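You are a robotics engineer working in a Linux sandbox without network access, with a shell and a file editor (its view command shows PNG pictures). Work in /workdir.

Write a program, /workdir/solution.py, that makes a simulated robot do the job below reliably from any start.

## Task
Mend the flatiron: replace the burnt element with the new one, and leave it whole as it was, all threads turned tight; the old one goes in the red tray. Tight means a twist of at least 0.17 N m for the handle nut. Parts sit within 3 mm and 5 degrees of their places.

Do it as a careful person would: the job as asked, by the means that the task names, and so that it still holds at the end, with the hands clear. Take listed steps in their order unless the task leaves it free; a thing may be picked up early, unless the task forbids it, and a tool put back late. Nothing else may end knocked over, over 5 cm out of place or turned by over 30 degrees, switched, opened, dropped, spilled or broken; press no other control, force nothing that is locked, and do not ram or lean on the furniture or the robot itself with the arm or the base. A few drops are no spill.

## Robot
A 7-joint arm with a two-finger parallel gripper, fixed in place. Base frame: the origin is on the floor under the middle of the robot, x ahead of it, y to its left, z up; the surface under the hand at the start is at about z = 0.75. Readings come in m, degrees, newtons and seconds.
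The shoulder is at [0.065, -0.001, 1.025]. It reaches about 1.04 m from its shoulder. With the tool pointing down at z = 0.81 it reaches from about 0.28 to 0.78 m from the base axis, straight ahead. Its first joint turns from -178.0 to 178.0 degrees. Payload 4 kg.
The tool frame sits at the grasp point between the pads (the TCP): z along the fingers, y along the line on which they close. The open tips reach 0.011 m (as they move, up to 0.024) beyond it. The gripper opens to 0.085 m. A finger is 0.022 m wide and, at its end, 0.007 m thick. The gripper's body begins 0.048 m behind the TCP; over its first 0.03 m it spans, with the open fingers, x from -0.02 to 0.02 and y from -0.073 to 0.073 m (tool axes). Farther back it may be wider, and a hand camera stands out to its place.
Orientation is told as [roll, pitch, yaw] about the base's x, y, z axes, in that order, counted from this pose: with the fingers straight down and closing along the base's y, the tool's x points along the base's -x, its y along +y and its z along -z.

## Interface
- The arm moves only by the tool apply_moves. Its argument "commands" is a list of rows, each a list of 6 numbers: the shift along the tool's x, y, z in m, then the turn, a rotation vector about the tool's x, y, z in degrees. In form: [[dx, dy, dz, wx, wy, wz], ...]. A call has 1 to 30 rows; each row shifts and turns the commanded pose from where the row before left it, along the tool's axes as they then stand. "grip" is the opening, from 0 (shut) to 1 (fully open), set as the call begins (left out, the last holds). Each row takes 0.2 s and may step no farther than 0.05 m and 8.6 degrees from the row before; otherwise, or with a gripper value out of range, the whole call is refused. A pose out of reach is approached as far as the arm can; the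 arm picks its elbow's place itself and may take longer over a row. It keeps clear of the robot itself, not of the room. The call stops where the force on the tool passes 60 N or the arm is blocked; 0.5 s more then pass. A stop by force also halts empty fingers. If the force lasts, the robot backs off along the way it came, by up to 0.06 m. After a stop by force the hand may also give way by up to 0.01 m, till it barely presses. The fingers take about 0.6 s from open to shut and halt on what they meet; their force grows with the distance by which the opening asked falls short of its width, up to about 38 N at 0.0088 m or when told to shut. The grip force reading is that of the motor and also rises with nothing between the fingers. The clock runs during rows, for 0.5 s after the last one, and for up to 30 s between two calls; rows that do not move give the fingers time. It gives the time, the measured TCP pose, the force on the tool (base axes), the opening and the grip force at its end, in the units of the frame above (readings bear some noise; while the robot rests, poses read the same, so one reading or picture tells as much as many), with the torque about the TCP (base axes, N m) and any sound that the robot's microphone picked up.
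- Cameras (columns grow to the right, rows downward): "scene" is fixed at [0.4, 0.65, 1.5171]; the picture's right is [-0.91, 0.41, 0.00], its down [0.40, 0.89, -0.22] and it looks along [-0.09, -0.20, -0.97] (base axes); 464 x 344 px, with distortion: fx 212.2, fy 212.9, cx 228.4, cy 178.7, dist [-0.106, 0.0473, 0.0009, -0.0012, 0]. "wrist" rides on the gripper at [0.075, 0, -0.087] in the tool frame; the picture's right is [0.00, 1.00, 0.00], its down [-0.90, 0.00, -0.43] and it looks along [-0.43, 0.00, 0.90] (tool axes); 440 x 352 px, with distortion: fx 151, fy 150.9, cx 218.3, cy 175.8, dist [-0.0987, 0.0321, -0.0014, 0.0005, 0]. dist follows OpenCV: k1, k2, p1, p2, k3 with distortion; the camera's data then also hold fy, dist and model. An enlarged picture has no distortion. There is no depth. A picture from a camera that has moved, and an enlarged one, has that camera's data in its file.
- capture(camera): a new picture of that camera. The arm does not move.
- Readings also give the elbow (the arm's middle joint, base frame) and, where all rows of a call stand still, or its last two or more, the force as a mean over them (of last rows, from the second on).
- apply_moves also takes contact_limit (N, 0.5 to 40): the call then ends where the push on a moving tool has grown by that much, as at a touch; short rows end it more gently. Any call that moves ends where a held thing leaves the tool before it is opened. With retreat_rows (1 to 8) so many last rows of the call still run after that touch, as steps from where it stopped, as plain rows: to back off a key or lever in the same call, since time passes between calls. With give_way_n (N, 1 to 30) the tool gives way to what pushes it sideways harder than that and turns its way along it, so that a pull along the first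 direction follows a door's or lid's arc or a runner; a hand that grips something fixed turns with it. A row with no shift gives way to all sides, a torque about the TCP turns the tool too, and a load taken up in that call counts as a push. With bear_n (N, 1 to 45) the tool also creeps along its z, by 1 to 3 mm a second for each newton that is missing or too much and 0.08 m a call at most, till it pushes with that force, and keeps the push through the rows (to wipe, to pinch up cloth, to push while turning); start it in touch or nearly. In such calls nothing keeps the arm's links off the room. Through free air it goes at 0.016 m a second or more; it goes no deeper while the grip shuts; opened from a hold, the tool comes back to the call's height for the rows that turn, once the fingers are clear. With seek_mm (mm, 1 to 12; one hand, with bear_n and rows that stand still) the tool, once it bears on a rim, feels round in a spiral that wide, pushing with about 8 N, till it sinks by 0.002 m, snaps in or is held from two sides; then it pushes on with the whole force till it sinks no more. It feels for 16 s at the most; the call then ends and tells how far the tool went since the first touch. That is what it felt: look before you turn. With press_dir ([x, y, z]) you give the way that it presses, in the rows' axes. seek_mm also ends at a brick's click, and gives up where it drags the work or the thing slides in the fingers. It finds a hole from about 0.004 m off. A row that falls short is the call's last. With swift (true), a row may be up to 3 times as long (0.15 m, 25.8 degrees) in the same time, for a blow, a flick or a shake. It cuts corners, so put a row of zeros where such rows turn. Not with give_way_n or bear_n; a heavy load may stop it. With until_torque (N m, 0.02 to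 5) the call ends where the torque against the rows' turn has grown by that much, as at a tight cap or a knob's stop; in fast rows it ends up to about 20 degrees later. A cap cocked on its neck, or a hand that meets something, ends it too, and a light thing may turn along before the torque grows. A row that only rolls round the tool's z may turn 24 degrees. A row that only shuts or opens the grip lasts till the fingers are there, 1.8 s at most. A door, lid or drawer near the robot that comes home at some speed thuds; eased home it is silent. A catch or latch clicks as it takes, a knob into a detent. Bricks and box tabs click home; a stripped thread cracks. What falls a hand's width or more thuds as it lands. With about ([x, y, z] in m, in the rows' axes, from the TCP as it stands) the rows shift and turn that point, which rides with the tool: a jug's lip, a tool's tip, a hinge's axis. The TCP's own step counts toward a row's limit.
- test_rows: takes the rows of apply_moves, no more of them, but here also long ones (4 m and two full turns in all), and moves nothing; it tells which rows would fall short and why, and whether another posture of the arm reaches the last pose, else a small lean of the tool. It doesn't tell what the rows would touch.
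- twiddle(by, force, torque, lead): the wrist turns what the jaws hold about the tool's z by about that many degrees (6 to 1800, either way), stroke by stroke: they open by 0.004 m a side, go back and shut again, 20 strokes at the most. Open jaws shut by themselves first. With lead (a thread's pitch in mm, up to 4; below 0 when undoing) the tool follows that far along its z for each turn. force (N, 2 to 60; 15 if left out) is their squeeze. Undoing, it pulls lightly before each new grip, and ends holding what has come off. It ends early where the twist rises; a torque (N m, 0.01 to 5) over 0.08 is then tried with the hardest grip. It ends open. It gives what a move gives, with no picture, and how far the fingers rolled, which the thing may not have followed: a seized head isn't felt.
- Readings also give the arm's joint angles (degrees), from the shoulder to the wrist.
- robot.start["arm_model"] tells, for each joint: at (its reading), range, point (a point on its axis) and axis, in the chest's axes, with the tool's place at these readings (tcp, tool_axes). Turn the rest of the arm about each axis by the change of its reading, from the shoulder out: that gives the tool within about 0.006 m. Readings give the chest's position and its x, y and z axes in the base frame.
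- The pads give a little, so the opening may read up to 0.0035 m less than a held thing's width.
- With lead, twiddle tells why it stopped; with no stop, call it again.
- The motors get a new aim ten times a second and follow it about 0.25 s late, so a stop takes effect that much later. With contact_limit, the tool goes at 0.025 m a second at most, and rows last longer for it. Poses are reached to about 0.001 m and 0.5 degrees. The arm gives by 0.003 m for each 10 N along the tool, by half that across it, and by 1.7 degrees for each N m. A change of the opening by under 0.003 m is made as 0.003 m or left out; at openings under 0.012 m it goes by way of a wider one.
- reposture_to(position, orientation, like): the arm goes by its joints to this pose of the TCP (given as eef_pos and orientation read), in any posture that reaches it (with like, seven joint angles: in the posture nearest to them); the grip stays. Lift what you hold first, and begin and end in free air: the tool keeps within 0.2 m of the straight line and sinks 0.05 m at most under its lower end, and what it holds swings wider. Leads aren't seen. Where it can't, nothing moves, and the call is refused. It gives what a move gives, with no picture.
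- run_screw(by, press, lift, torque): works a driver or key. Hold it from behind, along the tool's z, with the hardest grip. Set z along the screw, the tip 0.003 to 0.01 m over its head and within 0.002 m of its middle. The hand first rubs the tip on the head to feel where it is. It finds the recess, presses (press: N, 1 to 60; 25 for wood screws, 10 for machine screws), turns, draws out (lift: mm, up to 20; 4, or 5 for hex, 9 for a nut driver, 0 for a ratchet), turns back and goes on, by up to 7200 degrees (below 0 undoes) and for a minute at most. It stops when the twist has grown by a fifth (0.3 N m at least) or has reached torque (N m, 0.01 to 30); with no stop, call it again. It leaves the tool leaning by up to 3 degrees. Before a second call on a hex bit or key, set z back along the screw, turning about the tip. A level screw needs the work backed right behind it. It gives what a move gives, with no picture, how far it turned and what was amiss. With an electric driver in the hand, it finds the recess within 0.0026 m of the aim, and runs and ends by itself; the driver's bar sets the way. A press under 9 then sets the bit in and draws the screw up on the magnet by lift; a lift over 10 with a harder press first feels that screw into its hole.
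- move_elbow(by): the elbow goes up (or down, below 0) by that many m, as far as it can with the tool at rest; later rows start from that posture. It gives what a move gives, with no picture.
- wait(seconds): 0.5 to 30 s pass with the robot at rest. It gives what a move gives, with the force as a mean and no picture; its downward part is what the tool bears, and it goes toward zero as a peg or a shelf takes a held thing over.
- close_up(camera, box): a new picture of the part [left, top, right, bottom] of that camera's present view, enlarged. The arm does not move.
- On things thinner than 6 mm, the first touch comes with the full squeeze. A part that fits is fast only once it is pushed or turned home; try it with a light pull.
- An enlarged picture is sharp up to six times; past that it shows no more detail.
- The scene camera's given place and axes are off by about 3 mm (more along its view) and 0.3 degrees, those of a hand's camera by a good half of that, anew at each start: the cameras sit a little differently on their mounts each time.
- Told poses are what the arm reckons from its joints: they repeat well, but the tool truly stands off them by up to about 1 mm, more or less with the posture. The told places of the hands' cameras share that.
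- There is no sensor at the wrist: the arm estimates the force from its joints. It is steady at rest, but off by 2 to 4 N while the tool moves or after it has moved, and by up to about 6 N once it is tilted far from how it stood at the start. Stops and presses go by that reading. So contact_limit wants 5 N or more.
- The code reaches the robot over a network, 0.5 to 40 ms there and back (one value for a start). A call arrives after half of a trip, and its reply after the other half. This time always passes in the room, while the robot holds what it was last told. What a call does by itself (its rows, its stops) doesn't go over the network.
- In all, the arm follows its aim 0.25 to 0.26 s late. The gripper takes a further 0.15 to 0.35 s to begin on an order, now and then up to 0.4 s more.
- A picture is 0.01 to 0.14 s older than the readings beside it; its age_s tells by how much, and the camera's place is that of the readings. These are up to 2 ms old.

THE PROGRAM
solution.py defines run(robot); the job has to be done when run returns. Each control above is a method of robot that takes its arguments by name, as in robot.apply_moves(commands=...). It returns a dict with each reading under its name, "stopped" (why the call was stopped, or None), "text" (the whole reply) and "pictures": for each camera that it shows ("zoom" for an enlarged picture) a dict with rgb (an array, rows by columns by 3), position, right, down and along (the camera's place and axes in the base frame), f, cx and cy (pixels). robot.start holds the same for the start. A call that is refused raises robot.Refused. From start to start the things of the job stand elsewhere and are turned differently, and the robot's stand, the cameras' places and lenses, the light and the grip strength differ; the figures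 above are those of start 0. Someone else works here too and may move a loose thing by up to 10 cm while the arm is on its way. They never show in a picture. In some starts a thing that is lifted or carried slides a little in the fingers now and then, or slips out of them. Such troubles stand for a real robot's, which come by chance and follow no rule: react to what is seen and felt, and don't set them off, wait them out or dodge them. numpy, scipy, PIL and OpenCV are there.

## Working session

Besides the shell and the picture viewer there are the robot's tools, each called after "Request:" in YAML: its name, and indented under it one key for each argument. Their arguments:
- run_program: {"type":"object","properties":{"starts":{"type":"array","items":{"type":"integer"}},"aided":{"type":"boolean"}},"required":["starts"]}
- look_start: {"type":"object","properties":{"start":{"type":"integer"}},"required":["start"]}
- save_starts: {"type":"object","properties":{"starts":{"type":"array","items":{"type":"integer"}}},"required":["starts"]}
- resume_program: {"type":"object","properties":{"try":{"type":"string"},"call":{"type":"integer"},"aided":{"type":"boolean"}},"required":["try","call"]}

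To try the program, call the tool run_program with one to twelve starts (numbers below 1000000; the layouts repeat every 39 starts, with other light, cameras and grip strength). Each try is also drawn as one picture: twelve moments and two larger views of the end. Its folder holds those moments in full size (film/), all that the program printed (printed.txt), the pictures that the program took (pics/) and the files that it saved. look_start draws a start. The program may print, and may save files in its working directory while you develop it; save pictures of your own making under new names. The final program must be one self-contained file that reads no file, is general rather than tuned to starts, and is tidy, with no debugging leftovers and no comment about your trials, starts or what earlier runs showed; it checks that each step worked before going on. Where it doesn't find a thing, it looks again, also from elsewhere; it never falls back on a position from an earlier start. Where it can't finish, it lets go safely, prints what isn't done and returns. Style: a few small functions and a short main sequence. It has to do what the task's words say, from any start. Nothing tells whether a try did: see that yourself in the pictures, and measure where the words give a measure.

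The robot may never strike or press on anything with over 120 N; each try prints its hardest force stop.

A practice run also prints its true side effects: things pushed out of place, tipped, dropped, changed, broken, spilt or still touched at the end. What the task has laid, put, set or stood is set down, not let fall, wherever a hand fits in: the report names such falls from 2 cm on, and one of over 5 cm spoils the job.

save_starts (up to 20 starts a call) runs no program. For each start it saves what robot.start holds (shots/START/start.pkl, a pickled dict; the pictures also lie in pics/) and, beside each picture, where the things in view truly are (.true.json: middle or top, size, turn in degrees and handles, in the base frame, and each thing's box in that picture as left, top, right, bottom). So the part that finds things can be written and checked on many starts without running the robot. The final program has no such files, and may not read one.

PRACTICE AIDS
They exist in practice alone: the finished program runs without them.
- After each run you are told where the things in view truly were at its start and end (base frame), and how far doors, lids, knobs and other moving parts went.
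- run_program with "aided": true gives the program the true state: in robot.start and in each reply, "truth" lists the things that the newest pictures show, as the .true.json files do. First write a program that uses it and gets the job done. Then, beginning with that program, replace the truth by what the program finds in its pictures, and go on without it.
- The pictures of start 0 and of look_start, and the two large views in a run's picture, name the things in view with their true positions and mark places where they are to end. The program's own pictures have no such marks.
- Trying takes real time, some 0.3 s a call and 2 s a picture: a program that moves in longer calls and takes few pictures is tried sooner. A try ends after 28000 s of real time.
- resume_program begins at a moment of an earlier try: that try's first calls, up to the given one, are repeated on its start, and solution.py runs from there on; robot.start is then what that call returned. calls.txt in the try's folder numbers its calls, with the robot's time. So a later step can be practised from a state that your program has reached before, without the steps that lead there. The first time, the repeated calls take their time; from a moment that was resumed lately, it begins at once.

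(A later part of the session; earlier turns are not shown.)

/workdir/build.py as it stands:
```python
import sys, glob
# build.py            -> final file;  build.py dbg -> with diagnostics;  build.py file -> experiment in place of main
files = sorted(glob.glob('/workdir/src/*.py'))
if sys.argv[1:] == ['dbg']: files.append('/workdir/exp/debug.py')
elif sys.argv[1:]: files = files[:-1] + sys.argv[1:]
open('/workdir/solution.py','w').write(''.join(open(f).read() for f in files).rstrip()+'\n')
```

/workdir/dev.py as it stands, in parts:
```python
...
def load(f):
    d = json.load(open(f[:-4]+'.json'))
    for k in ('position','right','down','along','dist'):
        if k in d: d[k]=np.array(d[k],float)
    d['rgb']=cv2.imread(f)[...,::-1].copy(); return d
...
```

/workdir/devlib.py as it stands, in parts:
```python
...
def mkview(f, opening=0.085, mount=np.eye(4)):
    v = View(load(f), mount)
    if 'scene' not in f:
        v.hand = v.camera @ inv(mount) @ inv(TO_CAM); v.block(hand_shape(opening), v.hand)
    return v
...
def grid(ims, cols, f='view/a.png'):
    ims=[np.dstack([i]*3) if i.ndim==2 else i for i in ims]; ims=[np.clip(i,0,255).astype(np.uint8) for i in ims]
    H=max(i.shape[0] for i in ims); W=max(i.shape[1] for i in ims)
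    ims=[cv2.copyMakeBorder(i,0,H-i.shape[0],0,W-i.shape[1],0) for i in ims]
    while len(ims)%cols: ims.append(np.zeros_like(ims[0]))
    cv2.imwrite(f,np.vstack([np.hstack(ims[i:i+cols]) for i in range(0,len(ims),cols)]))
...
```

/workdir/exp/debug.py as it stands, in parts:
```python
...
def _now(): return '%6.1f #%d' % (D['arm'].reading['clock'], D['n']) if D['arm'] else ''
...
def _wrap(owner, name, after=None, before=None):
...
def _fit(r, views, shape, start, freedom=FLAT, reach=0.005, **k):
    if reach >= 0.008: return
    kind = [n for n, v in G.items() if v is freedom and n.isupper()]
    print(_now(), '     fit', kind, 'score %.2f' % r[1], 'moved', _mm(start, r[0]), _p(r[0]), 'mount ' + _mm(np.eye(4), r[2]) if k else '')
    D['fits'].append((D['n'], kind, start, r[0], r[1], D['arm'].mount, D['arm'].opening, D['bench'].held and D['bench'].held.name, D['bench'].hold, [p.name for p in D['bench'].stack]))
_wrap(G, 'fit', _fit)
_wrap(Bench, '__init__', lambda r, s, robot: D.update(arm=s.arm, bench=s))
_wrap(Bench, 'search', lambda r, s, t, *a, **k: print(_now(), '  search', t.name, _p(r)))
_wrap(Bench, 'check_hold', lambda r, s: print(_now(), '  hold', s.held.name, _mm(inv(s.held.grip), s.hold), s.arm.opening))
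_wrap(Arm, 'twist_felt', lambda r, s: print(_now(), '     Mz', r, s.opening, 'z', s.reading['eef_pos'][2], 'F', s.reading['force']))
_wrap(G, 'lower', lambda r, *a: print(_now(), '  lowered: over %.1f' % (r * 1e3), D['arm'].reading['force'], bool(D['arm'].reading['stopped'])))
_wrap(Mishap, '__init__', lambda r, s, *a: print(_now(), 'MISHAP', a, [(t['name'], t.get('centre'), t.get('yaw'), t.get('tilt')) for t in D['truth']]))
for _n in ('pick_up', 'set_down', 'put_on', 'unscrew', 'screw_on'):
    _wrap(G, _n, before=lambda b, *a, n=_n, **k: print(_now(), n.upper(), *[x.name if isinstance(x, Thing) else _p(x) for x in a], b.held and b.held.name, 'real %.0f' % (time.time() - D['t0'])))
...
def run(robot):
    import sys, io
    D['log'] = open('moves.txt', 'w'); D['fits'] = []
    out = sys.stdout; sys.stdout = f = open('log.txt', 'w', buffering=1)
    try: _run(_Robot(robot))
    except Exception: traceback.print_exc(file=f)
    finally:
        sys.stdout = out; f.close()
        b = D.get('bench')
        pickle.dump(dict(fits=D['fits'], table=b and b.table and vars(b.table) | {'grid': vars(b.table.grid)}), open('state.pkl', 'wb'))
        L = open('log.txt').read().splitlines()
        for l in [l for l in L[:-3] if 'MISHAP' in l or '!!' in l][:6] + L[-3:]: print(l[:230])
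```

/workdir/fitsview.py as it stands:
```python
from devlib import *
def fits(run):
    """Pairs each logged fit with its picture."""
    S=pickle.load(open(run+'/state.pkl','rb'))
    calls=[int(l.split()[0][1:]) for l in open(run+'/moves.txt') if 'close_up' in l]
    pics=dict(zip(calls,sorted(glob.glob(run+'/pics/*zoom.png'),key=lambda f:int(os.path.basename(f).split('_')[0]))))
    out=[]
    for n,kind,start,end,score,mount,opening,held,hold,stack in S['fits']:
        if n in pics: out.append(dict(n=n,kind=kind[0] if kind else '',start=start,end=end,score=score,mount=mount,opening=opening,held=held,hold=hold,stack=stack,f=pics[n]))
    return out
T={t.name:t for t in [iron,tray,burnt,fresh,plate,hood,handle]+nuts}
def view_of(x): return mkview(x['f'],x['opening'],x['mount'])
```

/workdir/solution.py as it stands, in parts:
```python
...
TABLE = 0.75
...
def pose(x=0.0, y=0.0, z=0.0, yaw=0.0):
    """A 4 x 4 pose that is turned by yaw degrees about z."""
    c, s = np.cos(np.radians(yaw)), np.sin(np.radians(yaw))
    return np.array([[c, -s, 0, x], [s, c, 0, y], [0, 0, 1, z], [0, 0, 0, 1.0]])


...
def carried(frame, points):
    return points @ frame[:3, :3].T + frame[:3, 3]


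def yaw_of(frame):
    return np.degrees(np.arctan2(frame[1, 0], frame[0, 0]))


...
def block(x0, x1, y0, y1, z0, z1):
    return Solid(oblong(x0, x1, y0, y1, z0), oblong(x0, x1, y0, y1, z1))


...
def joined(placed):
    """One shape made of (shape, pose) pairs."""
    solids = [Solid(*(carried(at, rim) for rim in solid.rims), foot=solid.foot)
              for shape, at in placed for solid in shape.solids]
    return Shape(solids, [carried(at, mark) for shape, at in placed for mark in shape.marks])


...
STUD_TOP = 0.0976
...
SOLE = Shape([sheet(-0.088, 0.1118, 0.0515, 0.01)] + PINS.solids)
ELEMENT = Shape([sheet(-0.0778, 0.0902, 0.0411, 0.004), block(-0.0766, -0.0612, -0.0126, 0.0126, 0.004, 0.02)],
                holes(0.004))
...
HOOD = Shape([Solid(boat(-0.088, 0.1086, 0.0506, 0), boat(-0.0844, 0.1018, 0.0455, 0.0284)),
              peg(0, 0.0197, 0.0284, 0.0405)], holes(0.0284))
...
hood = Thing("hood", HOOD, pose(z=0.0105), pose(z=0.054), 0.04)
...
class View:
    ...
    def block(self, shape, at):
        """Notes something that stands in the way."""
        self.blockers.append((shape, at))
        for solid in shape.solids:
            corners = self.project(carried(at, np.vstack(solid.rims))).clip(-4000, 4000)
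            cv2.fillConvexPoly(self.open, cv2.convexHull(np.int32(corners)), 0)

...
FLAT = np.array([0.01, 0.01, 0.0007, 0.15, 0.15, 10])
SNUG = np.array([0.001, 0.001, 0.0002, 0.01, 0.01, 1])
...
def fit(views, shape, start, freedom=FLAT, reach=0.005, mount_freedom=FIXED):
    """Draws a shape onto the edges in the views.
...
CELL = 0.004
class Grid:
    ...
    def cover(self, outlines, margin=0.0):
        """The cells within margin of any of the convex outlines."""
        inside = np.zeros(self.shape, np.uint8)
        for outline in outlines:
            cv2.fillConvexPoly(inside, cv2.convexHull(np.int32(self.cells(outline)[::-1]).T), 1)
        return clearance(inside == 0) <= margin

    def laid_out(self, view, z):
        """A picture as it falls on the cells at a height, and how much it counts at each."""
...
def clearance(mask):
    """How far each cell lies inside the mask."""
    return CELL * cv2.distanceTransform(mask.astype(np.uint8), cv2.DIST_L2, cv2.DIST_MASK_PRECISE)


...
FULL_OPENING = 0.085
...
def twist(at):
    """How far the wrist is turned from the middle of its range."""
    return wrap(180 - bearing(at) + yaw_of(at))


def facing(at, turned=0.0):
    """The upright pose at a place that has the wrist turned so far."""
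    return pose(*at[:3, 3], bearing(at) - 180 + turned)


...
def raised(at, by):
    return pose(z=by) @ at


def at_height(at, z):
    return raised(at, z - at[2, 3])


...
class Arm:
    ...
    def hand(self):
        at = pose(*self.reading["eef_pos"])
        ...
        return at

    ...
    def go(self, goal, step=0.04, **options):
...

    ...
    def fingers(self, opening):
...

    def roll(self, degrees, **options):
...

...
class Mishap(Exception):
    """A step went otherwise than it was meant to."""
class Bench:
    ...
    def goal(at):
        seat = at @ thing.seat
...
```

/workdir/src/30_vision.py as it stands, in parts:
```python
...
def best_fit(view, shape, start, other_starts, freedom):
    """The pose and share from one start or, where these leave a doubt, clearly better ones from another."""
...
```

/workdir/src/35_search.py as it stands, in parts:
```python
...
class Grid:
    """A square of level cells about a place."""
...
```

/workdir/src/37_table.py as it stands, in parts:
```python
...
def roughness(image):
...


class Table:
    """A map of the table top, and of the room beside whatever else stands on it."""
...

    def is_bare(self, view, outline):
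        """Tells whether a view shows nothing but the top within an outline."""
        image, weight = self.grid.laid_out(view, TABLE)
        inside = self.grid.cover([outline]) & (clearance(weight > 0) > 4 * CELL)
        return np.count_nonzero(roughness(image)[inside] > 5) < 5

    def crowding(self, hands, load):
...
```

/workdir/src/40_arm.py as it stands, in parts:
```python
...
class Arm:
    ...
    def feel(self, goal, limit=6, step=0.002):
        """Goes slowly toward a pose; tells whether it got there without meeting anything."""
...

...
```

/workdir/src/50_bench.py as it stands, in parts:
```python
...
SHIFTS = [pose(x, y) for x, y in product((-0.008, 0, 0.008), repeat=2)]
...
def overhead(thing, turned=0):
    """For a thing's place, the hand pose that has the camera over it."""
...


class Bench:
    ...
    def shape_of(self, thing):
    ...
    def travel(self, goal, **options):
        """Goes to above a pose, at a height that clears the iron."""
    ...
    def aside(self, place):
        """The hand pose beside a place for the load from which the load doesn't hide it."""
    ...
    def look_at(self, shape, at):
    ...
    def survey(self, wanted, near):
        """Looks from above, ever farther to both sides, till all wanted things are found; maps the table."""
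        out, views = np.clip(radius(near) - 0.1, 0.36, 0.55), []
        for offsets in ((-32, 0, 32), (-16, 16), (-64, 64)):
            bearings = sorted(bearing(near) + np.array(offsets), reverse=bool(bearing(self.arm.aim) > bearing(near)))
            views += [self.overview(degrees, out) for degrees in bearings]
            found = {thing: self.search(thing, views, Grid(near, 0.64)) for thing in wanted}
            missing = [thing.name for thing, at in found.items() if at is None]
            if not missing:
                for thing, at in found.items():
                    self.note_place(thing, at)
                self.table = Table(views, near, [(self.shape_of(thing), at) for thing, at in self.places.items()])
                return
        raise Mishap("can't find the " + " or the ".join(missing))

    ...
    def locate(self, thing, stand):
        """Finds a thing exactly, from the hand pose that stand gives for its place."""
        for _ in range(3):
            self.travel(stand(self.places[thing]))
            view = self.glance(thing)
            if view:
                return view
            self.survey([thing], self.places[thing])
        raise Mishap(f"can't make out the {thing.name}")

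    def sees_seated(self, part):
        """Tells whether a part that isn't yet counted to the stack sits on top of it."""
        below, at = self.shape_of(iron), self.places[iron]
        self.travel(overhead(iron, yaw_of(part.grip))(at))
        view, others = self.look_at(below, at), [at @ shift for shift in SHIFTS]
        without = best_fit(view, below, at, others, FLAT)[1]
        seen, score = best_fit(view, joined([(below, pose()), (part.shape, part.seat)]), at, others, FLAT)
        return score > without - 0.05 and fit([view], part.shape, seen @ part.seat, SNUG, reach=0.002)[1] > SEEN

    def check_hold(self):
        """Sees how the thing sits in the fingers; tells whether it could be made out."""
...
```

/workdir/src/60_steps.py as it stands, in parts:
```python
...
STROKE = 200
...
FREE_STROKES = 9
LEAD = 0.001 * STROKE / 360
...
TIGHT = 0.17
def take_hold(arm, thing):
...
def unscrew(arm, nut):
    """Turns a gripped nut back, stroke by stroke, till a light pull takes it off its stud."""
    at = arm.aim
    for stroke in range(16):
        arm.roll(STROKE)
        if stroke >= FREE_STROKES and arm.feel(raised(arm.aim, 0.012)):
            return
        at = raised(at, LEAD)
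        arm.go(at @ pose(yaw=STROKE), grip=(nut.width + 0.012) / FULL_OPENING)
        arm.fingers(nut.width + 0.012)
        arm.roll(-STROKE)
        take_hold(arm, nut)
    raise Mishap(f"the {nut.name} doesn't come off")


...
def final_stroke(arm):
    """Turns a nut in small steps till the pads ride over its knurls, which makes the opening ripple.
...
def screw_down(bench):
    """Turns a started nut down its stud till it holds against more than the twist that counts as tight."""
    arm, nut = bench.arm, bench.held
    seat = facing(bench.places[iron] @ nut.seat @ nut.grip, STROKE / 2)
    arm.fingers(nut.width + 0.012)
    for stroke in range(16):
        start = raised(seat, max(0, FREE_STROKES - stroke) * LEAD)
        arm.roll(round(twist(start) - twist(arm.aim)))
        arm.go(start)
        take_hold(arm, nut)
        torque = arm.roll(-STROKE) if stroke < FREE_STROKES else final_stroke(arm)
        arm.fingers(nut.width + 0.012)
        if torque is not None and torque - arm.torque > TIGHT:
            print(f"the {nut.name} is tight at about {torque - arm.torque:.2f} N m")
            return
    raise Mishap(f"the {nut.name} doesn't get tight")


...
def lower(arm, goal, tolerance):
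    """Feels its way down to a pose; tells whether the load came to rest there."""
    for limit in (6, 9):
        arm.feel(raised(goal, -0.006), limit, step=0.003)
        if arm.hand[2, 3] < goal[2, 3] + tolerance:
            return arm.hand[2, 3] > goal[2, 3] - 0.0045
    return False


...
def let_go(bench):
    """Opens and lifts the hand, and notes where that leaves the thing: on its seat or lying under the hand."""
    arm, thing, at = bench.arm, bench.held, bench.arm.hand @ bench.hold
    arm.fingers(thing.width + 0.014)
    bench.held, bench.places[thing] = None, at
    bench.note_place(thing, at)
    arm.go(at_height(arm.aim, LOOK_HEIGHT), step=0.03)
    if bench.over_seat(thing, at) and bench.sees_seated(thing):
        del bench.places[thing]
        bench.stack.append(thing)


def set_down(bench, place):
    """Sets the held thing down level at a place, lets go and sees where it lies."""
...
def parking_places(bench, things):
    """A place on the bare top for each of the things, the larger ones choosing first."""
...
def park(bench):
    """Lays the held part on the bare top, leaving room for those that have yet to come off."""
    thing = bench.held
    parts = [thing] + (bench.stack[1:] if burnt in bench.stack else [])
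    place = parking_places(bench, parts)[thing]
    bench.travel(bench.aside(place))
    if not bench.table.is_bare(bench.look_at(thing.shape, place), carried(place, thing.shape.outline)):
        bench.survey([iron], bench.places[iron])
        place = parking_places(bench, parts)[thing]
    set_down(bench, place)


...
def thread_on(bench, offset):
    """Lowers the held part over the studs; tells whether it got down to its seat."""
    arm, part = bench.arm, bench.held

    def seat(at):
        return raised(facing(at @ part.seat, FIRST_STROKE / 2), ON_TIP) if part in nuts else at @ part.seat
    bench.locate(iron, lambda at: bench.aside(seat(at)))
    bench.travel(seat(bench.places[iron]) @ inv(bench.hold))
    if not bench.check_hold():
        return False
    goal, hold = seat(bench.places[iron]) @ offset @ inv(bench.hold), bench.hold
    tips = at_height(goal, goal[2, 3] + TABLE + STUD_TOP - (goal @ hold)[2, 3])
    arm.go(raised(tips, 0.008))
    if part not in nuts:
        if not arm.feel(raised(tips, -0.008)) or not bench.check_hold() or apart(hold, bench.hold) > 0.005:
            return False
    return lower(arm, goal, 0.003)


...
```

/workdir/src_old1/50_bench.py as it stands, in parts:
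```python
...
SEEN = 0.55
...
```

```bash
cd /workdir && python3 - <<'E'
def sub(p,a,b,n=1):
    s=open(p).read(); assert a in s,(p,a); open(p,'w').write(s.replace(a,b,n))
S='src/60_steps.py'; B='src/50_bench.py'
sub(S,'''        at = raised(at, LEAD)
        arm.go(at @ pose(yaw=STROKE), grip=(nut.width + 0.012) / FULL_OPENING)
        arm.fingers(nut.width + 0.012)
        arm.roll(-STROKE)
''','''        arm.fingers(nut.width + 0.012)
        arm.roll(-STROKE)
        arm.go(raised(at, LEAD * (stroke + 1)))
''')
sub(S,'''    seat = facing(bench.places[iron] @ nut.seat @ nut.grip, STROKE / 2)
    arm.fingers(nut.width + 0.012)
    for stroke in range(16):
        start = raised(seat, max(0, FREE_STROKES - stroke) * LEAD)
        arm.roll(round(twist(start) - twist(arm.aim)))
        arm.go(start)
        take_hold(arm, nut)
        torque = arm.roll(-STROKE) if stroke < FREE_STROKES else final_stroke(arm)
        arm.fingers(nut.width + 0.012)
        if torque is not None and torque - arm.torque > TIGHT:
            print(f"the {nut.name} is tight at about {torque - arm.torque:.2f} N m")
            return
    raise Mishap(f"the {nut.name} doesn't get tight")
''','''    seat, bench.hold = bench.places[iron] @ nut.seat, inv(nut.grip)
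    arm.fingers(nut.width + 0.012)
    for stroke in range(16):
        arm.go(facing(raised(seat @ nut.grip, max(0, FREE_STROKES - stroke) * LEAD), twist(arm.aim)))
        arm.roll(round(STROKE / 2 - twist(arm.aim)))
        take_hold(arm, nut)
        torque = final_stroke(arm) if stroke >= FREE_STROKES else arm.roll(-STROKE)
        if torque is not None and bench.check_hold() and (arm.hand @ bench.hold)[2, 3] > seat[2, 3] + 0.003:
            raise Mishap(f"the {nut.name} has seized above its seat")
        arm.fingers(nut.width + 0.012)
        if torque is not None and torque - arm.torque > TIGHT:
            print(f"the {nut.name} is tight at about {torque - arm.torque:.2f} N m")
            return
    raise Mishap(f"the {nut.name} doesn't get tight")
''')
sub(S,"arm.feel(raised(goal, -0.006), limit, step=0.003)","arm.feel(raised(goal, -0.006), limit)")
sub(S,'''    arm.fingers(thing.width + 0.014)
    bench.held, bench.places[thing] = None, at
''','''    arm.fingers(arm.opening + 0.014)
    bench.held = None
''')
sub(S,'''    place = parking_places(bench, parts)[thing]
    bench.travel(bench.aside(place))
    if not bench.table.is_bare(bench.look_at(thing.shape, place), carried(place, thing.shape.outline)):
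        bench.survey([iron], bench.places[iron])
        place = parking_places(bench, parts)[thing]
    set_down(bench, place)
''','''    for _ in range(4):
        place = parking_places(bench, parts)[thing]
        bench.travel(bench.aside(place))
        if bench.table.still_bare(bench.look_at(thing.shape, place), carried(place, thing.shape.outline)):
            return set_down(bench, place)
    raise Mishap(f"something lies where the {thing.name} was to go")
''')
sub(S,"tips = at_height(goal, goal[2, 3] + TABLE + STUD_TOP - (goal @ hold)[2, 3])","tips = raised(goal, TABLE + STUD_TOP - (goal @ hold)[2, 3])")
sub('src/37_table.py','''    def is_bare(self, view, outline):
        """Tells whether a view shows nothing but the top within an outline."""
        image, weight = self.grid.laid_out(view, TABLE)
        inside = self.grid.cover([outline]) & (clearance(weight > 0) > 4 * CELL)
        return np.count_nonzero(roughness(image)[inside] > 5) < 5
''','''    def still_bare(self, view, outline):
        """Tells whether a view shows only the top within an outline; what else it shows goes on the map."""
        image, weight = self.grid.laid_out(view, TABLE)
        rough = (roughness(image) > 5) & self.grid.cover([outline], CELL) & (clearance(weight > 0) > 4 * CELL)
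        if rough.sum() < 5:
            return True
        self.top &= clearance(~rough) > 0.02
        return False
''')
sub(B,'''                self.table = Table(views, near, [(self.shape_of(thing), at) for thing, at in self.places.items()])
''','''                if not self.held:
                    placed = [(self.shape_of(thing), at) for thing, at in self.places.items()]
                    self.table = Table(views, self.places[iron], placed)
''')
sub(B,"self.survey([thing], self.places[thing])","self.survey([thing], self.places[iron])")
D='exp/debug.py'
sub(D,'''_wrap(Arm, 'twist_felt', lambda r, s: print(_now(), '     Mz', r, s.opening, 'z', s.reading['eef_pos'][2], 'F', s.reading['force']))
_wrap(G, 'lower', lambda r, *a: print(_now(), '  lowered: over %.1f' % (r * 1e3), D['arm'].reading['force'], bool(D['arm'].reading['stopped'])))
''','''_wrap(G, 'final_stroke', lambda r, a: print(_now(), '  final stroke', r, 'twist %.0f' % twist(a.aim), _truth('nut', 'sole')))
_wrap(Bench, 'sees_seated', lambda r, s, t: print(_now(), '  seated', t.name, r))
_wrap(Table, 'still_bare', lambda r, s, *a: print(_now(), '  bare', r))
_wrap(G, 'lower', lambda r, a, g, t: print(_now(), '  lowered', r, 'over %.1f' % ((a.hand - g)[2, 3] * 1e3), a.reading['force'], bool(a.reading['stopped'])))
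def _truth(*keys): return [(t['name'], t.get('centre'), t.get('yaw'), t.get('tilt')) for t in D['truth'] if not keys or any(k in t['name'] for k in keys)]
''')
sub(D,"[(t['name'], t.get('centre'), t.get('yaw'), t.get('tilt')) for t in D['truth']]))","_truth('nut', 'iron', 'element', 'plate', 'tray')))")
sub(D,"'unscrew', 'screw_on'):","'thread_on', 'start_thread', 'screw_down', 'leave_hold'):")
sub(D,"print(_now(), '  hold', s.held.name,","print(_now(), '  hold', r, s.held.name,")
sub(D,"    if reach >= 0.008: return\n","    if reach >= 0.008 or D.get('inner'): return\n")
sub(D,"_wrap(G, 'fit', _fit)\n","""_wrap(G, 'fit', _fit)
_wrap(G, 'best_fit', lambda r, v, sh, st, o, fr: (D.update(inner=0), _fit(r, [v], sh, st, fr)), lambda *a: D.update(inner=1))
""")
sub(D,"if 'MISHAP' in l or '!!' in l][:6] + L[-3:]: print(l[:230])","if 'MISHAP' in l or 'is tight' in l][:8] + L[-1:]: print(l[:110])")
sub(D,"for l in [l for l in L[:-3] if","for l in [l for l in L[:-1] if")
E
python3 build.py dbg; python3 -c "import solution"; python3 -m pyflakes solution.py 2>&1 | head
cat > t16.py <<'E'
from fitsview import *
import collections
# seated test on the pictures of the iron from overhead, and bare test
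order=[burnt,plate,hood,handle]+nuts
R=collections.defaultdict(list)
def seated(view,stack,part,at):
    below=joined([(SOLE,pose())]+[(p.shape,p.seat) for p in stack]); others=[at@s for s in SHIFTS]
    w=best_fit(view,below,at,others,FLAT)[1]
    seen,s=best_fit(view,joined([(below,pose()),(part.shape,part.seat)]),at,others,FLAT)
    return s-w, fit([view],part.shape,seen@part.seat,SNUG,reach=.002)[1]
for r in ('44','59','41','39','40'):
    F=fits('runs/018_start'+r)
    for x,y in zip(F,F[1:]):
        if x['kind']=='FLAT' and y['kind']=='SNUG' and not x['held']:
            st=[T[n] for n in x['stack']]; v=view_of(x); at=pose(*y['end'][:2,3],TABLE,yaw_of(y['end']))
            R[st[-1].name[-7:],'yes'].append(seated(v,st[:-1],st[-1],at))
            nxt=[p for p in order[1:] if p not in st][0]
            R[nxt.name[-7:],'no'].append(seated(v,st,nxt,at))
        if x['kind']=='FLAT' and y['kind']=='SNUG' and not x['stack']:
            v=view_of(x); v.block(ELEMENT,v.hand@x['hold']); R['element','no'].append(seated(v,[],burnt,y['end']))
for k,v in sorted(R.items()): print(k,len(v),np.min(v,0).round(2),np.max(v,0).round(2))
E
python3 t16.py
```

```text
python3.13: No module named pyflakes
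('e plate', 'no') 7 [-0.27  0.16] [-0.2   0.22]
('e plate', 'yes') 6 [-0.01  0.8 ] [0.03 0.84]
('ear nut', 'no') 12 [-0.11  0.05] [-0.06  0.39]
('ear nut', 'yes') 2 [0.06 0.81] [0.07 0.85]
('element', 'no') 3 [-0.31  0.08] [-0.27  0.12]
('element', 'yes') 7 [0.   0.82] [0.06 0.88]
('handle', 'no') 6 [-0.33  0.08] [-0.28  0.12]
('handle', 'yes') 7 [0.21 0.83] [0.27 0.88]
('hood', 'no') 6 [-0.36  0.39] [-0.18  0.44]
('hood', 'yes') 6 [0.57 0.94] [0.63 0.96]
('ont nut', 'no') 2 [-0.07  0.21] [-0.05  0.21]
('ont nut', 'yes') 5 [0.07 0.61] [0.1  0.79]
```

```bash
cd /workdir && python3 - <<'E'
def sub(p,a,b,n=1):
    s=open(p).read(); assert a in s,(p,a); open(p,'w').write(s.replace(a,b,n))
sub('src/50_bench.py','''        below, at = self.shape_of(iron), self.places[iron]
        self.travel(overhead(iron, yaw_of(part.grip))(at))
        view, others = self.look_at(below, at), [at @ shift for shift in SHIFTS]
        without = best_fit(view, below, at, others, FLAT)[1]
        seen, score = best_fit(view, joined([(below, pose()), (part.shape, part.seat)]), at, others, FLAT)
        return score > without - 0.05 and fit([view], part.shape, seen @ part.seat, SNUG, reach=0.002)[1] > SEEN
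''','''        shape, at = joined([(self.shape_of(iron), pose()), (part.shape, part.seat)]), self.places[iron]
        self.travel(overhead(iron, yaw_of(part.grip))(at))
        view = self.look_at(shape, at)
        seen = best_fit(view, shape, at, [at @ shift for shift in SHIFTS], FLAT)[0]
        return fit([view], part.shape, seen @ part.seat, SNUG, reach=0.002)[1] > 0.5
''')
E
python3 build.py dbg; python3 -c "import solution"
```

```text
(no output)
```

Request:
run_program:
  starts: [39,40,47,52]
  aided: true

```text
start 39: the program ran to its end; ended at 480 s after 279 calls; force stops 0; side effects: none; picture: runs/022_start39/film.png
truly, at the start (base frame, m): iron soleplate middle [0.354, 0.307, 0.799], turned -142.0 degrees; iron hood middle [0.354, 0.308, 0.782], turned -142.0 degrees; iron handle middle [0.363, 0.314, 0.814], turned -142.0 degrees; new element middle [0.246, 0.514, 0.76], turned 3.0 degrees; handle nut middle [0.399, 0.342, 0.846], turned -142.0 degrees; handle nut middle [0.326, 0.286, 0.846], turned -142.0 degrees; red tray top [0.553, 0.266, 0.754], turned 134.0 degrees; leaflet middle [0.011, 0.68, 0.874], turned -46.0 degrees
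truly, at the end (base frame, m): 
 148.5 #77 MISHAP ('the arm stopped in row 1: the held thing left the tool',) [('iron soleplate', [0.354, 0.30
 351.7 #197 MISHAP ('the arm stopped in row 9: the held thing left the tool',) [('iron soleplate', [0.354, 0.3
 414.9 #238 MISHAP ('the arm stopped in row 22: the held thing left the tool',) [('iron soleplate', [0.354, 0.
 466.2 #268 MISHAP ('something lies where the hood was to go',) [('iron soleplate', [0.354, 0.307, 0.799], -14
 471.3 #271 MISHAP ('no room to lay the hood down',) [('iron soleplate', [0.354, 0.307, 0.799], -142.0, 0), ('
 472.2 #272 MISHAP ('no room to lay the hood down',) [('iron soleplate', [0.354, 0.307, 0.799], -142.0, 0), ('
 473.1 #273 MISHAP ('no room to lay the hood down',) [('iron soleplate', [0.354, 0.307, 0.799], -142.0, 0), ('
 474.1 #274 MISHAP ('no room to lay the hood down',) [('iron soleplate', [0.354, 0.307, 0.799], -142.0, 0), ('
 474.1 #274 LEAVE_HOLD hood real 717

start 40: the program ran to its end; ended at 938 s after 571 calls; force stops 0; side effects: none; picture: runs/022_start40/film.png
truly, at the start (base frame, m): iron soleplate middle [0.522, 0.309, 0.799], turned -137.0 degrees; iron hood middle [0.523, 0.309, 0.782], turned -137.0 degrees; iron handle middle [0.53, 0.317, 0.814], turned -137.0 degrees; new element middle [0.416, 0.461, 0.76], turned 175.0 degrees; handle nut middle [0.564, 0.348, 0.846], turned -137.0 degrees; handle nut middle [0.497, 0.285, 0.846], turned -137.0 degrees; red tray top [0.747, 0.283, 0.754], turned 145.0 degrees; leaflet middle [0.27, 0.707, 0.874], turned -41.0 degrees
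truly, at the end (base frame, m): iron soleplate middle [0.521, 0.309, 0.799], turned -138.0 degrees; iron hood middle [0.521, 0.31, 0.781], turned -138.0 degrees; iron handle middle [0.529, 0.317, 0.814], turned -138.0 degrees; handle nut middle [0.563, 0.347, 0.846], turned -146.0 degrees; handle nut middle [0.495, 0.286, 0.846], turned -146.0 degrees; burnt element middle [0.743, 0.279, 0.764], turned 55.0 degrees; red tray top [0.747, 0.283, 0.754], turned 145.0 degrees; red tray middle [0.747, 0.283, 0.764], turned -35.0 degrees
the rear nut is tight at about 0.38 N m
the front nut is tight at about 0.26 N m
 935.4 #569 LEAVE_HOLD None real 1515

start 47: the program ran to its end; ended at 81 s after 54 calls; force stops 0; side effects: none; picture: runs/022_start47/film.png
truly, at the start (base frame, m): iron soleplate middle [0.521, 0.454, 0.799], turned -133.0 degrees; iron hood middle [0.522, 0.454, 0.782], turned -133.0 degrees; iron handle middle [0.529, 0.462, 0.814], turned -133.0 degrees; new element middle [0.288, 0.431, 0.76], turned 148.0 degrees; handle nut middle [0.56, 0.496, 0.846], turned -133.0 degrees; handle nut middle [0.498, 0.428, 0.846], turned -133.0 degrees; red tray top [0.673, 0.26, 0.754], turned 151.0 degrees; red tray middle [0.673, 0.26, 0.764], turned -29.0 degrees
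truly, at the end (base frame, m): iron soleplate middle [0.503, 0.431, 0.799], turned -133.0 degrees; iron hood middle [0.504, 0.431, 0.782], turned -133.0 degrees; iron handle middle [0.511, 0.439, 0.814], turned -133.0 degrees; new element middle [0.288, 0.431, 0.76], turned 148.0 degrees; handle nut middle [0.542, 0.472, 0.846], turned -133.0 degrees; handle nut middle [0.479, 0.405, 0.846], turned -133.0 degrees; red tray top [0.673, 0.26, 0.754], turned 151.0 degrees; red tray middle [0.673, 0.26, 0.764], turned -29.0 degrees; upturned basket middle [0.582, 0.716, 0.786], turned 150.0 degrees; leaflet middle [0.301, 0.669, 0.874], turned -41.0 degrees; air filter middle [0.786, 0.685, 0.817], turned -117.0 degrees
  47.2 #22 MISHAP ("the iron didn't come up",) [('iron soleplate', [0.519, 0.451, 0.799], -133.0, 0), ('iron h
  48.7 #23 MISHAP ('the arm stopped in row 2: the arm was blocked',) [('iron soleplate', [0.516, 0.447, 0.799]
  60.7 #35 MISHAP ("the iron didn't come up",) [('iron soleplate', [0.511, 0.441, 0.8], -133.0, 1), ('iron hoo
  61.9 #36 MISHAP ('the arm stopped in row 1: the arm was blocked',) [('iron soleplate', [0.51, 0.439, 0.799],
  74.9 #48 MISHAP ("the iron didn't come up",) [('iron soleplate', [0.505, 0.433, 0.8], -133.0, 0), ('iron hoo
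  76.1 #49 MISHAP ('the arm stopped in row 1: the arm was blocked',) [('iron soleplate', [0.503, 0.431, 0.799]
  76.1 #49 MISHAP ('gave up on the iron',) [('iron soleplate', [0.503, 0.431, 0.799], -133.0, 0), ('iron hood'
  76.1 #49 LEAVE_HOLD iron real 121

start 52: the program ran to its end; ended at 106 s after 65 calls; force stops 0; side effects: none; picture: runs/022_start52/film.png
truly, at the start (base frame, m): iron soleplate middle [0.558, 0.433, 0.799], turned -168.0 degrees; iron hood middle [0.559, 0.433, 0.782], turned -168.0 degrees; iron handle middle [0.569, 0.435, 0.814], turned -168.0 degrees; new element middle [0.377, 0.537, 0.76], turned -51.0 degrees; handle nut middle [0.614, 0.445, 0.846], turned -168.0 degrees; handle nut middle [0.524, 0.426, 0.846], turned -168.0 degrees; red tray top [0.78, 0.327, 0.754], turned 143.0 degrees
truly, at the end (base frame, m): iron soleplate middle [0.537, 0.413, 0.799], turned -168.0 degrees; iron hood middle [0.537, 0.413, 0.782], turned -168.0 degrees; iron handle middle [0.547, 0.415, 0.814], turned -168.0 degrees; new element middle [0.377, 0.537, 0.76], turned -51.0 degrees; handle nut middle [0.592, 0.425, 0.846], turned -168.0 degrees; handle nut middle [0.502, 0.406, 0.846], turned -168.0 degrees; red tray top [0.78, 0.327, 0.754], turned 143.0 degrees; red tray middle [0.78, 0.327, 0.764], turned -37.0 degrees
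  70.8 #33 MISHAP ("the iron didn't come up",) [('iron soleplate', [0.556, 0.431, 0.799], -168.0, 0), ('iron h
  72.0 #34 MISHAP ('the arm stopped in row 1: the arm was blocked',) [('iron soleplate', [0.553, 0.428, 0.799]
  84.7 #46 MISHAP ("the iron didn't come up",) [('iron soleplate', [0.548, 0.423, 0.799], -168.0, 0), ('iron h
  85.9 #47 MISHAP ('the arm stopped in row 1: the arm was blocked',) [('iron soleplate', [0.544, 0.42, 0.799],
  99.8 #59 MISHAP ("the iron didn't come up",) [('iron soleplate', [0.538, 0.415, 0.799], -168.0, 0), ('iron h
 101.0 #60 MISHAP ('the arm stopped in row 1: the arm was blocked',) [('iron soleplate', [0.537, 0.413, 0.799]
 101.0 #60 MISHAP ('gave up on the iron',) [('iron soleplate', [0.537, 0.413, 0.799], -168.0, 0), ('iron hood'
 101.0 #60 LEAVE_HOLD iron real 145
```

```bash
cd /workdir && sed -n 18,30p runs/022_start47/moves.txt | cut -c1-260; echo; grep -v " fit " runs/022_start39/log.txt | cut -c1-150 | head -64; grep -B2 "left the" runs/022_start39/moves.txt | cut -c1-200
```

```text
42.8 #18 apply_moves n4 {'grip': 0.47058823529411764} p[0.5289, 0.4619, 0.9093] o[-0.1, 0.0, -133.1] F[0.4, -0.7, -0.5] M[0.23, -0.09, -0.09] w0.0396 q3 10.9 q7 6.4  
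43.7 #19 apply_moves n1 {} p[0.5288, 0.4618, 0.8723] o[-0.1, 0.0, -133.0] F[-0.1, 0.9, -0.7] M[0.0, -0.09, -0.07] w0.0396 q3 12.7 q7 7.6  
45.2 #20 apply_moves n5 {'contact_limit': 8} p[0.5291, 0.4619, 0.847] o[-0.1, 0.0, -133.1] F[0.9, 0.4, 1.1] M[0.08, 0.11, 0.11] w0.0396 q3 12.4 q7 7.8  
46.3 #21 apply_moves n1 {'grip': 0.0} p[0.5288, 0.4622, 0.8472] o[-0.1, 0.0, -133.0] F[-0.9, 0.4, 0.8] M[0.51, -0.3, 0.11] w0.024 q3 12.4 q7 7.9  
47.2 #22 apply_moves n2 {} p[0.5266, 0.4591, 0.8474] o[-0.1, -0.8, -133.0] F[1.0, 2.7, -13.2] M[0.25, 0.0, 0.17] w0.024 q3 12.3 q7 7.8  
48.7 #23 apply_moves n2 {} p[0.524, 0.4556, 0.8476] o[0.0, -2.4, -133.0] F[0.0, 0.2, -0.1] M[-0.3, 0.58, -0.06] w0.024 q3 12.0 q7 7.4 stopped in row 2: the arm was blocked; the commanded pose is now the measured one 
49.4 #24 apply_moves n1 {} p[0.5217, 0.4527, 0.8477] o[0.0, -3.1, -133.1] F[2.3, 3.0, -8.1] M[-0.08, 0.32, -0.1] w0.024 q3 11.9 q7 7.3  
50.6 #25 apply_moves n2 {'contact_limit': 6} p[0.5216, 0.4527, 0.8477] o[0.0, -3.2, -133.1] F[-0.5, 0.5, 0.1] M[-0.41, 0.48, -0.12] w0.024 q3 11.8 q7 7.2 stopped in row 2: the force on the tool changed by as much as was asked; the commanded pose now lies on th
51.7 #26 apply_moves n1 {'grip': 0.44705882352941173} p[0.5218, 0.4529, 0.8482] o[0.0, -3.2, -133.1] F[0.7, 0.1, -0.4] M[0.11, 0.22, -0.07] w0.0381 q3 11.8 q7 7.2  
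52.9 #27 apply_moves n3 {} p[0.5218, 0.4531, 0.9104] o[0.0, -3.3, -133.1] F[0.9, 1.0, -0.2] M[-0.03, -0.01, -0.14] w0.0381 q3 11.7 q7 6.4  
53.6 #28 apply_moves n1 {} p[0.5218, 0.4533, 0.9103] o[0.0, -3.3, -133.1] F[0.7, 1.5, 0.3] M[-0.11, -0.02, -0.16] w0.0381 q3 11.7 q7 6.5  
54.9 #29 apply_moves n4 {} p[0.4819, 0.4107, 0.9097] o[0.1, -0.2, -133.1] F[1.1, 1.0, -0.7] M[0.07, 0.12, -0.01] w0.0381 q3 11.4 q7 8.2  
#30 close_up {'camera': 'wrist', 'box': [119, 39, 318, 198]}

   0.0 #0   search iron (0.3621 0.3101 0.7501 y-142.2 t0.0)
  17.3 #9   search iron (0.3634 0.3162 0.7492 y-142.6 t0.0)
  17.3 #9   search new element (0.2405 0.5165 0.7504 y2.5 t0.1)
  17.3 #9   search red tray (0.5521 0.2681 0.7474 y-136.4 t0.1)
  35.0 #15 PICK_UP rear nut None real 46
 147.3 #76   hold True rear nut -1.5 0.2 1.0 -0.2 0.2 0.0 0.0249
   !! 148.5 #77 apply_moves n16 {} p[0.3994, 0.3427, 0.898] o[0.0, 0.1, -35.1] F[1.0, -0.3, -0.1] M[-0.04, 0.08, 0.11] w0.0 q3 -73.2 q7 56.7 stopped i
 148.5 #77 MISHAP ('the arm stopped in row 1: the held thing left the tool',) [('iron soleplate', [0.354, 0.307, 0.799], -142.0, 0), ('iron hood', [0.
the arm stopped in row 1: the held thing left the tool
 148.5 #77 LEAVE_HOLD rear nut real 221
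 154.2 #81   seated rear nut False
 155.1 #82 PICK_UP rear nut None real 228
 175.0 #93   search rear nut (0.2933 0.3875 0.7498 y114.7 t0.0)
 188.8 #101   hold True rear nut 0.7 0.2 -3.2 -0.0 0.2 -0.1 0.0249
 193.8 #103   bare True
 193.8 #103 SET_DOWN (0.4195 0.1706 0.7500 y-140.0 t0.0) rear nut real 271
 195.3 #105   hold True rear nut 0.6 0.2 -3.3 -0.2 0.4 -0.2 0.0249
 202.4 #108   lowered True over -3.9 [-0.9, 0.4, 2.9] False
 206.4 #112 PICK_UP front nut None real 289
 326.6 #179   hold True front nut -0.3 0.2 0.3 -0.1 0.1 -0.1 0.0249
 329.0 #181   bare True
 329.0 #181 SET_DOWN (0.3155 0.4586 0.7500 y-60.0 t0.0) front nut real 513
 330.4 #183   hold True front nut -0.4 0.2 0.2 -0.1 0.2 -0.2 0.0249
 337.2 #186   lowered True over 0.2 [-0.6, -0.4, 2.2] True
 341.4 #190 PICK_UP handle None real 530
   !! 351.7 #197 apply_moves n13 {'contact_limit': 12} p[0.3623, 0.3154, 0.8871] o[-0.1, 0.0, -142.5] F[1.1, -1.3, 0.2] M[0.04, 0.21, 0.27] w0.0 q3 -6
 351.7 #197 MISHAP ('the arm stopped in row 9: the held thing left the tool',) [('iron soleplate', [0.354, 0.307, 0.799], -142.0, 0), ('iron hood', [0
the arm stopped in row 9: the held thing left the tool
 351.7 #197 LEAVE_HOLD handle real 542
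 355.0 #201   seated handle True
 355.9 #202 PICK_UP handle None real 547
 366.4 #211   hold True handle -0.1 0.3 0.0 0.1 0.2 -0.3 0.0241
 371.4 #213   bare True
 371.4 #213 SET_DOWN (0.5315 0.4266 0.7500 y-170.0 t0.0) handle real 573
 373.3 #215   hold True handle -0.1 0.4 -0.1 0.2 0.1 -0.2 0.0241
 380.5 #218   lowered True over -0.0 [0.9, -0.3, 1.6] True
 384.0 #222 PICK_UP hood None real 590
 396.9 #231   hold True hood 0.8 0.2 -0.5 0.0 0.0 -0.1 0.04
 400.8 #233   bare False
 405.3 #235   bare False
 409.8 #237   bare False
   !! 414.9 #238 apply_moves n23 {} p[0.204, 0.5027, 0.923] o[0.1, 0.0, 157.6] F[0.5, 0.1, 1.5] M[-0.06, 0.02, 0.05] w0.0 q3 -40.5 q7 -117.3 stopped i
 414.9 #238 MISHAP ('the arm stopped in row 22: the held thing left the tool',) [('iron soleplate', [0.354, 0.307, 0.799], -142.0, 0), ('iron hood', [
the arm stopped in row 22: the held thing left the tool
 414.9 #238 LEAVE_HOLD hood real 636
 417.6 #241 PICK_UP hood None real 638
 434.3 #252   search hood (0.1989 0.5079 0.7510 y174.0 t0.1)
 448.4 #260   hold True hood -0.5 -0.6 -0.1 -1.0 0.9 -0.7 0.04
 453.3 #262   bare False
 457.9 #264   bare False
 462.4 #266   bare False
 466.2 #268   bare False
 466.2 #268 MISHAP ('something lies where the hood was to go',) [('iron soleplate', [0.354, 0.307, 0.799], -142.0, 0), ('iron hood', [0.355, 0.308, 0.
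something lies where the hood was to go
 471.3 #271   bare False
 471.3 #271 MISHAP ('no room to lay the hood down',) [('iron soleplate', [0.354, 0.307, 0.799], -142.0, 0), ('iron hood', [0.355, 0.308, 0.782], -142.
no room to lay the hood down
 472.2 #272 MISHAP ('no room to lay the hood down',) [('iron soleplate', [0.354, 0.307, 0.799], -142.0, 0), ('iron hood', [0.355, 0.308, 0.782], -142.
no room to lay the hood down
 473.1 #273 MISHAP ('no room to lay the hood down',) [('iron soleplate', [0.354, 0.307, 0.799], -142.0, 0), ('iron hood', [0.355, 0.308, 0.782], -142.
no room to lay the hood down
 474.1 #274 MISHAP ('no room to lay the hood down',) [('iron soleplate', [0.354, 0.307, 0.799], -142.0, 0), ('iron hood', [0.355, 0.308, 0.782], -142.
no room to lay the hood down
 474.1 #274 MISHAP ('gave up on the hood',) [('iron soleplate', [0.354, 0.307, 0.799], -142.0, 0), ('iron hood', [0.355, 0.308, 0.782], -142.0, 0), ('
147.3 #75 apply_moves n1 {} p[0.4, 0.3423, 0.8981] o[0.0, 0.1, -35.1] F[1.2, -0.2, -0.6] M[-0.08, 0.11, 0.11] w0.0249 q3 -73.2 q7 56.8  
#76 close_up {'camera': 'wrist', 'box': [163, 157, 273, 245]}
148.5 #77 apply_moves n16 {} p[0.3994, 0.3427, 0.898] o[0.0, 0.1, -35.1] F[1.0, -0.3, -0.1] M[-0.04, 0.08, 0.11] w0.0 q3 -73.2 q7 56.7 stopped in row 1: the held thing left the tool; the commanded pos
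--
348.6 #195 apply_moves n6 {'contact_limit': 8} p[0.362, 0.3155, 0.8476] o[-0.1, -0.1, -142.1] F[-1.1, -0.6, 1.1] M[0.05, -0.12, 0.04] w0.0389 q3 -60.1 q7 -50.9  
349.7 #196 apply_moves n1 {'grip': 0.0} p[0.362, 0.3154, 0.8475] o[-0.1, -0.1, -142.6] F[-0.8, -0.2, 1.1] M[-0.08, -0.13, 0.03] w0.0241 q3 -60.0 q7 -51.4  
351.7 #197 apply_moves n13 {'contact_limit': 12} p[0.3623, 0.3154, 0.8871] o[-0.1, 0.0, -142.5] F[1.1, -1.3, 0.2] M[0.04, 0.21, 0.27] w0.0 q3 -63.7 q7 -48.6 stopped in row 9: the held thing left the t
--
409.8 #236 apply_moves n17 {} p[0.1517, 0.2565, 0.9226] o[0.1, -0.2, -50.1] F[0.6, 0.0, -2.1] M[-0.02, 0.1, 0.01] w0.04 q3 -98.8 q7 -0.5  
#237 close_up {'camera': 'wrist', 'box': [218, 49, 397, 192]}
414.9 #238 apply_moves n23 {} p[0.204, 0.5027, 0.923] o[0.1, 0.0, 157.6] F[0.5, 0.1, 1.5] M[-0.06, 0.02, 0.05] w0.0 q3 -40.5 q7 -117.3 stopped in row 22: the held thing left the tool; the commanded po
```

```bash
cd /workdir && cat > t17.py <<'E'
from fitsview import *
run='runs/022_start39'
calls=[int(l.split()[0][1:]) for l in open(run+'/moves.txt') if 'close_up' in l]
pics=dict(zip(calls,sorted(glob.glob(run+'/pics/*zoom.png'),key=lambda f:int(os.path.basename(f).split('_')[0]))))
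print(len(calls),len(glob.glob(run+'/pics/*zoom.png')))
grid([cv2.imread(pics[n]) for n in (233,235,237,262,264,266,81,95,101) if n in pics],3)
print([n for n in pics if 80<n<112])
E
python3 t17.py
```

```text
46 46
[81, 84, 87, 90, 93, 95, 101, 103, 105]
```

View /workdir/view/a.png

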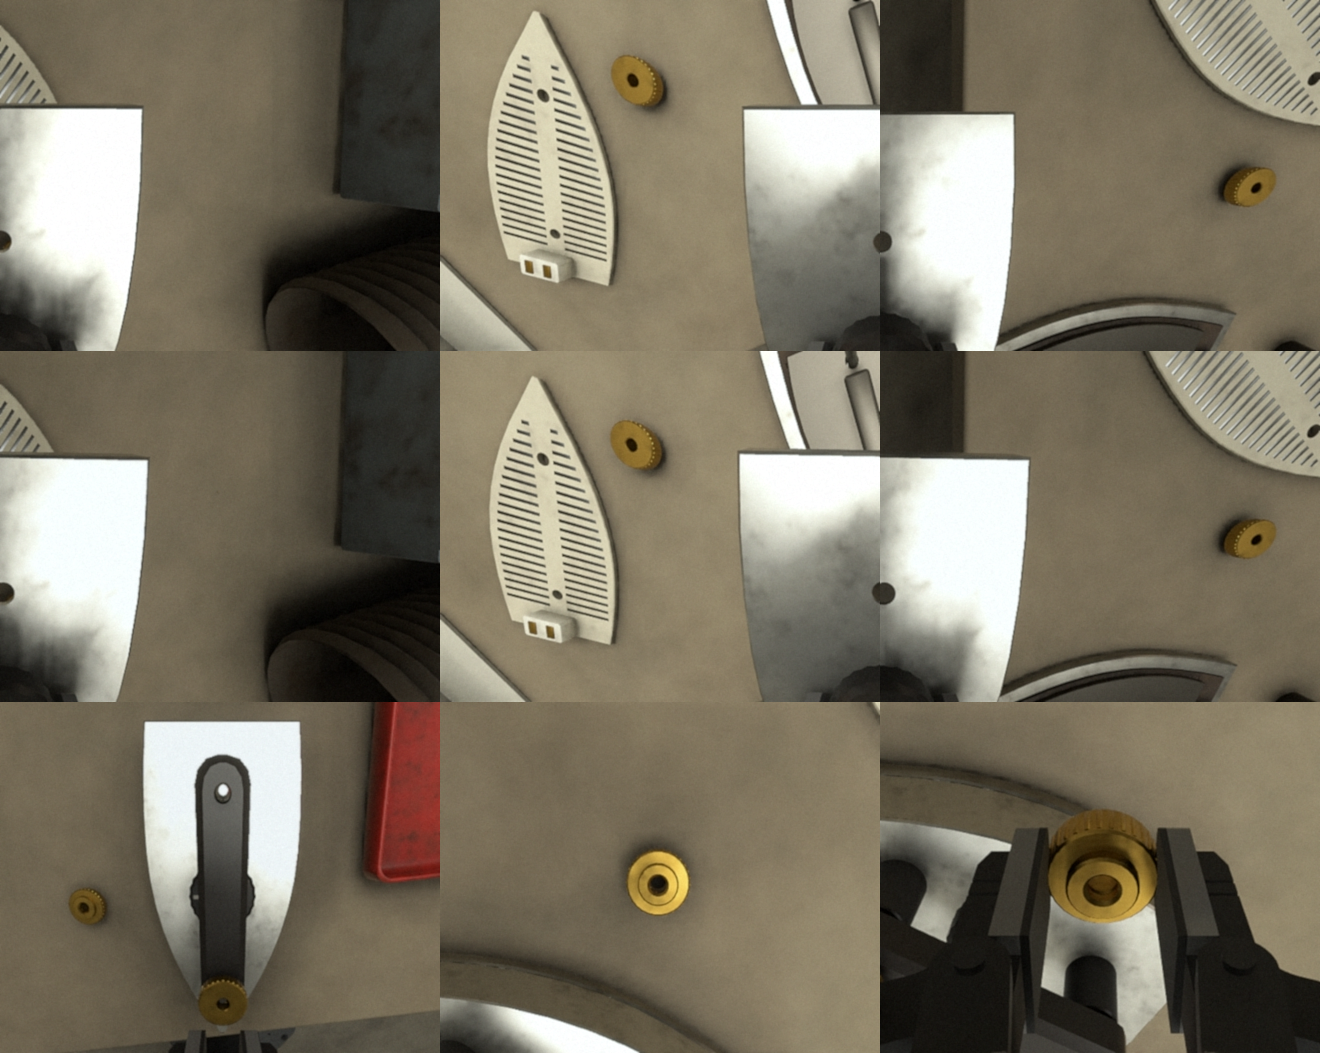

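```bash
cd /workdir && cat > t17.py <<'E'
from fitsview import *
run='runs/022_start39'
calls=[int(l.split()[0][1:]) for l in open(run+'/moves.txt') if 'close_up' in l]
pics=dict(zip(calls,sorted(glob.glob(run+'/pics/*zoom.png'),key=lambda f:int(os.path.basename(f).split('_')[0]))))
F=fits(run); x=[x for x in F if x['n']==231][0]
ims=[]
S=pickle.load(open(run+'/state.pkl','rb'))
for n,side in ((233,-1),(235,1),(237,-1)):
    v=mkview(pics[n],.04,x['mount']); v.block(HOOD,v.hand@inv(hood.grip))
    place=at_height(v.hand@pose(0,side*.13)@pose(-.04)@inv(hood.middle),TABLE)
    g=Grid(place,.2); image,w=g.laid_out(v,TABLE); r=roughness(image)
    ins=g.cover([carried(place,HOOD.outline)],CELL); ok=clearance(w>0)>4*CELL
    im=(image**2/256-6)[...,::-1].copy(); im[~ok]*=.5; im[ins]+=(30,0,0); im[ins&ok&(r>5)]=(0,0,255)
    print(r[ins&ok].max(), (r[ins&ok]>5).sum(), place[:2,3])
    ims.append(cv2.resize(im,None,fx=5,fy=5,interpolation=0))
t=S['table']; ims.append(cv2.resize(t['top']*150.+t['open']*100,None,fx=1.5,fy=1.5,interpolation=0)); ims.append(cv2.imread(sorted(glob.glob(run+'/film/*'))[-1])[:500,:500])
grid(ims,3)
E
python3 t17.py
```

```text
Traceback (most recent call last):
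  File "/workdir/t17.py", line 14, in <module>
    print(r[ins&ok].max(), (r[ins&ok]>5).sum(), place[:2,3])
          ~~~~~~~~~~~~~^^
ValueError: zero-size array to reduction operation maximum which has no identity
```

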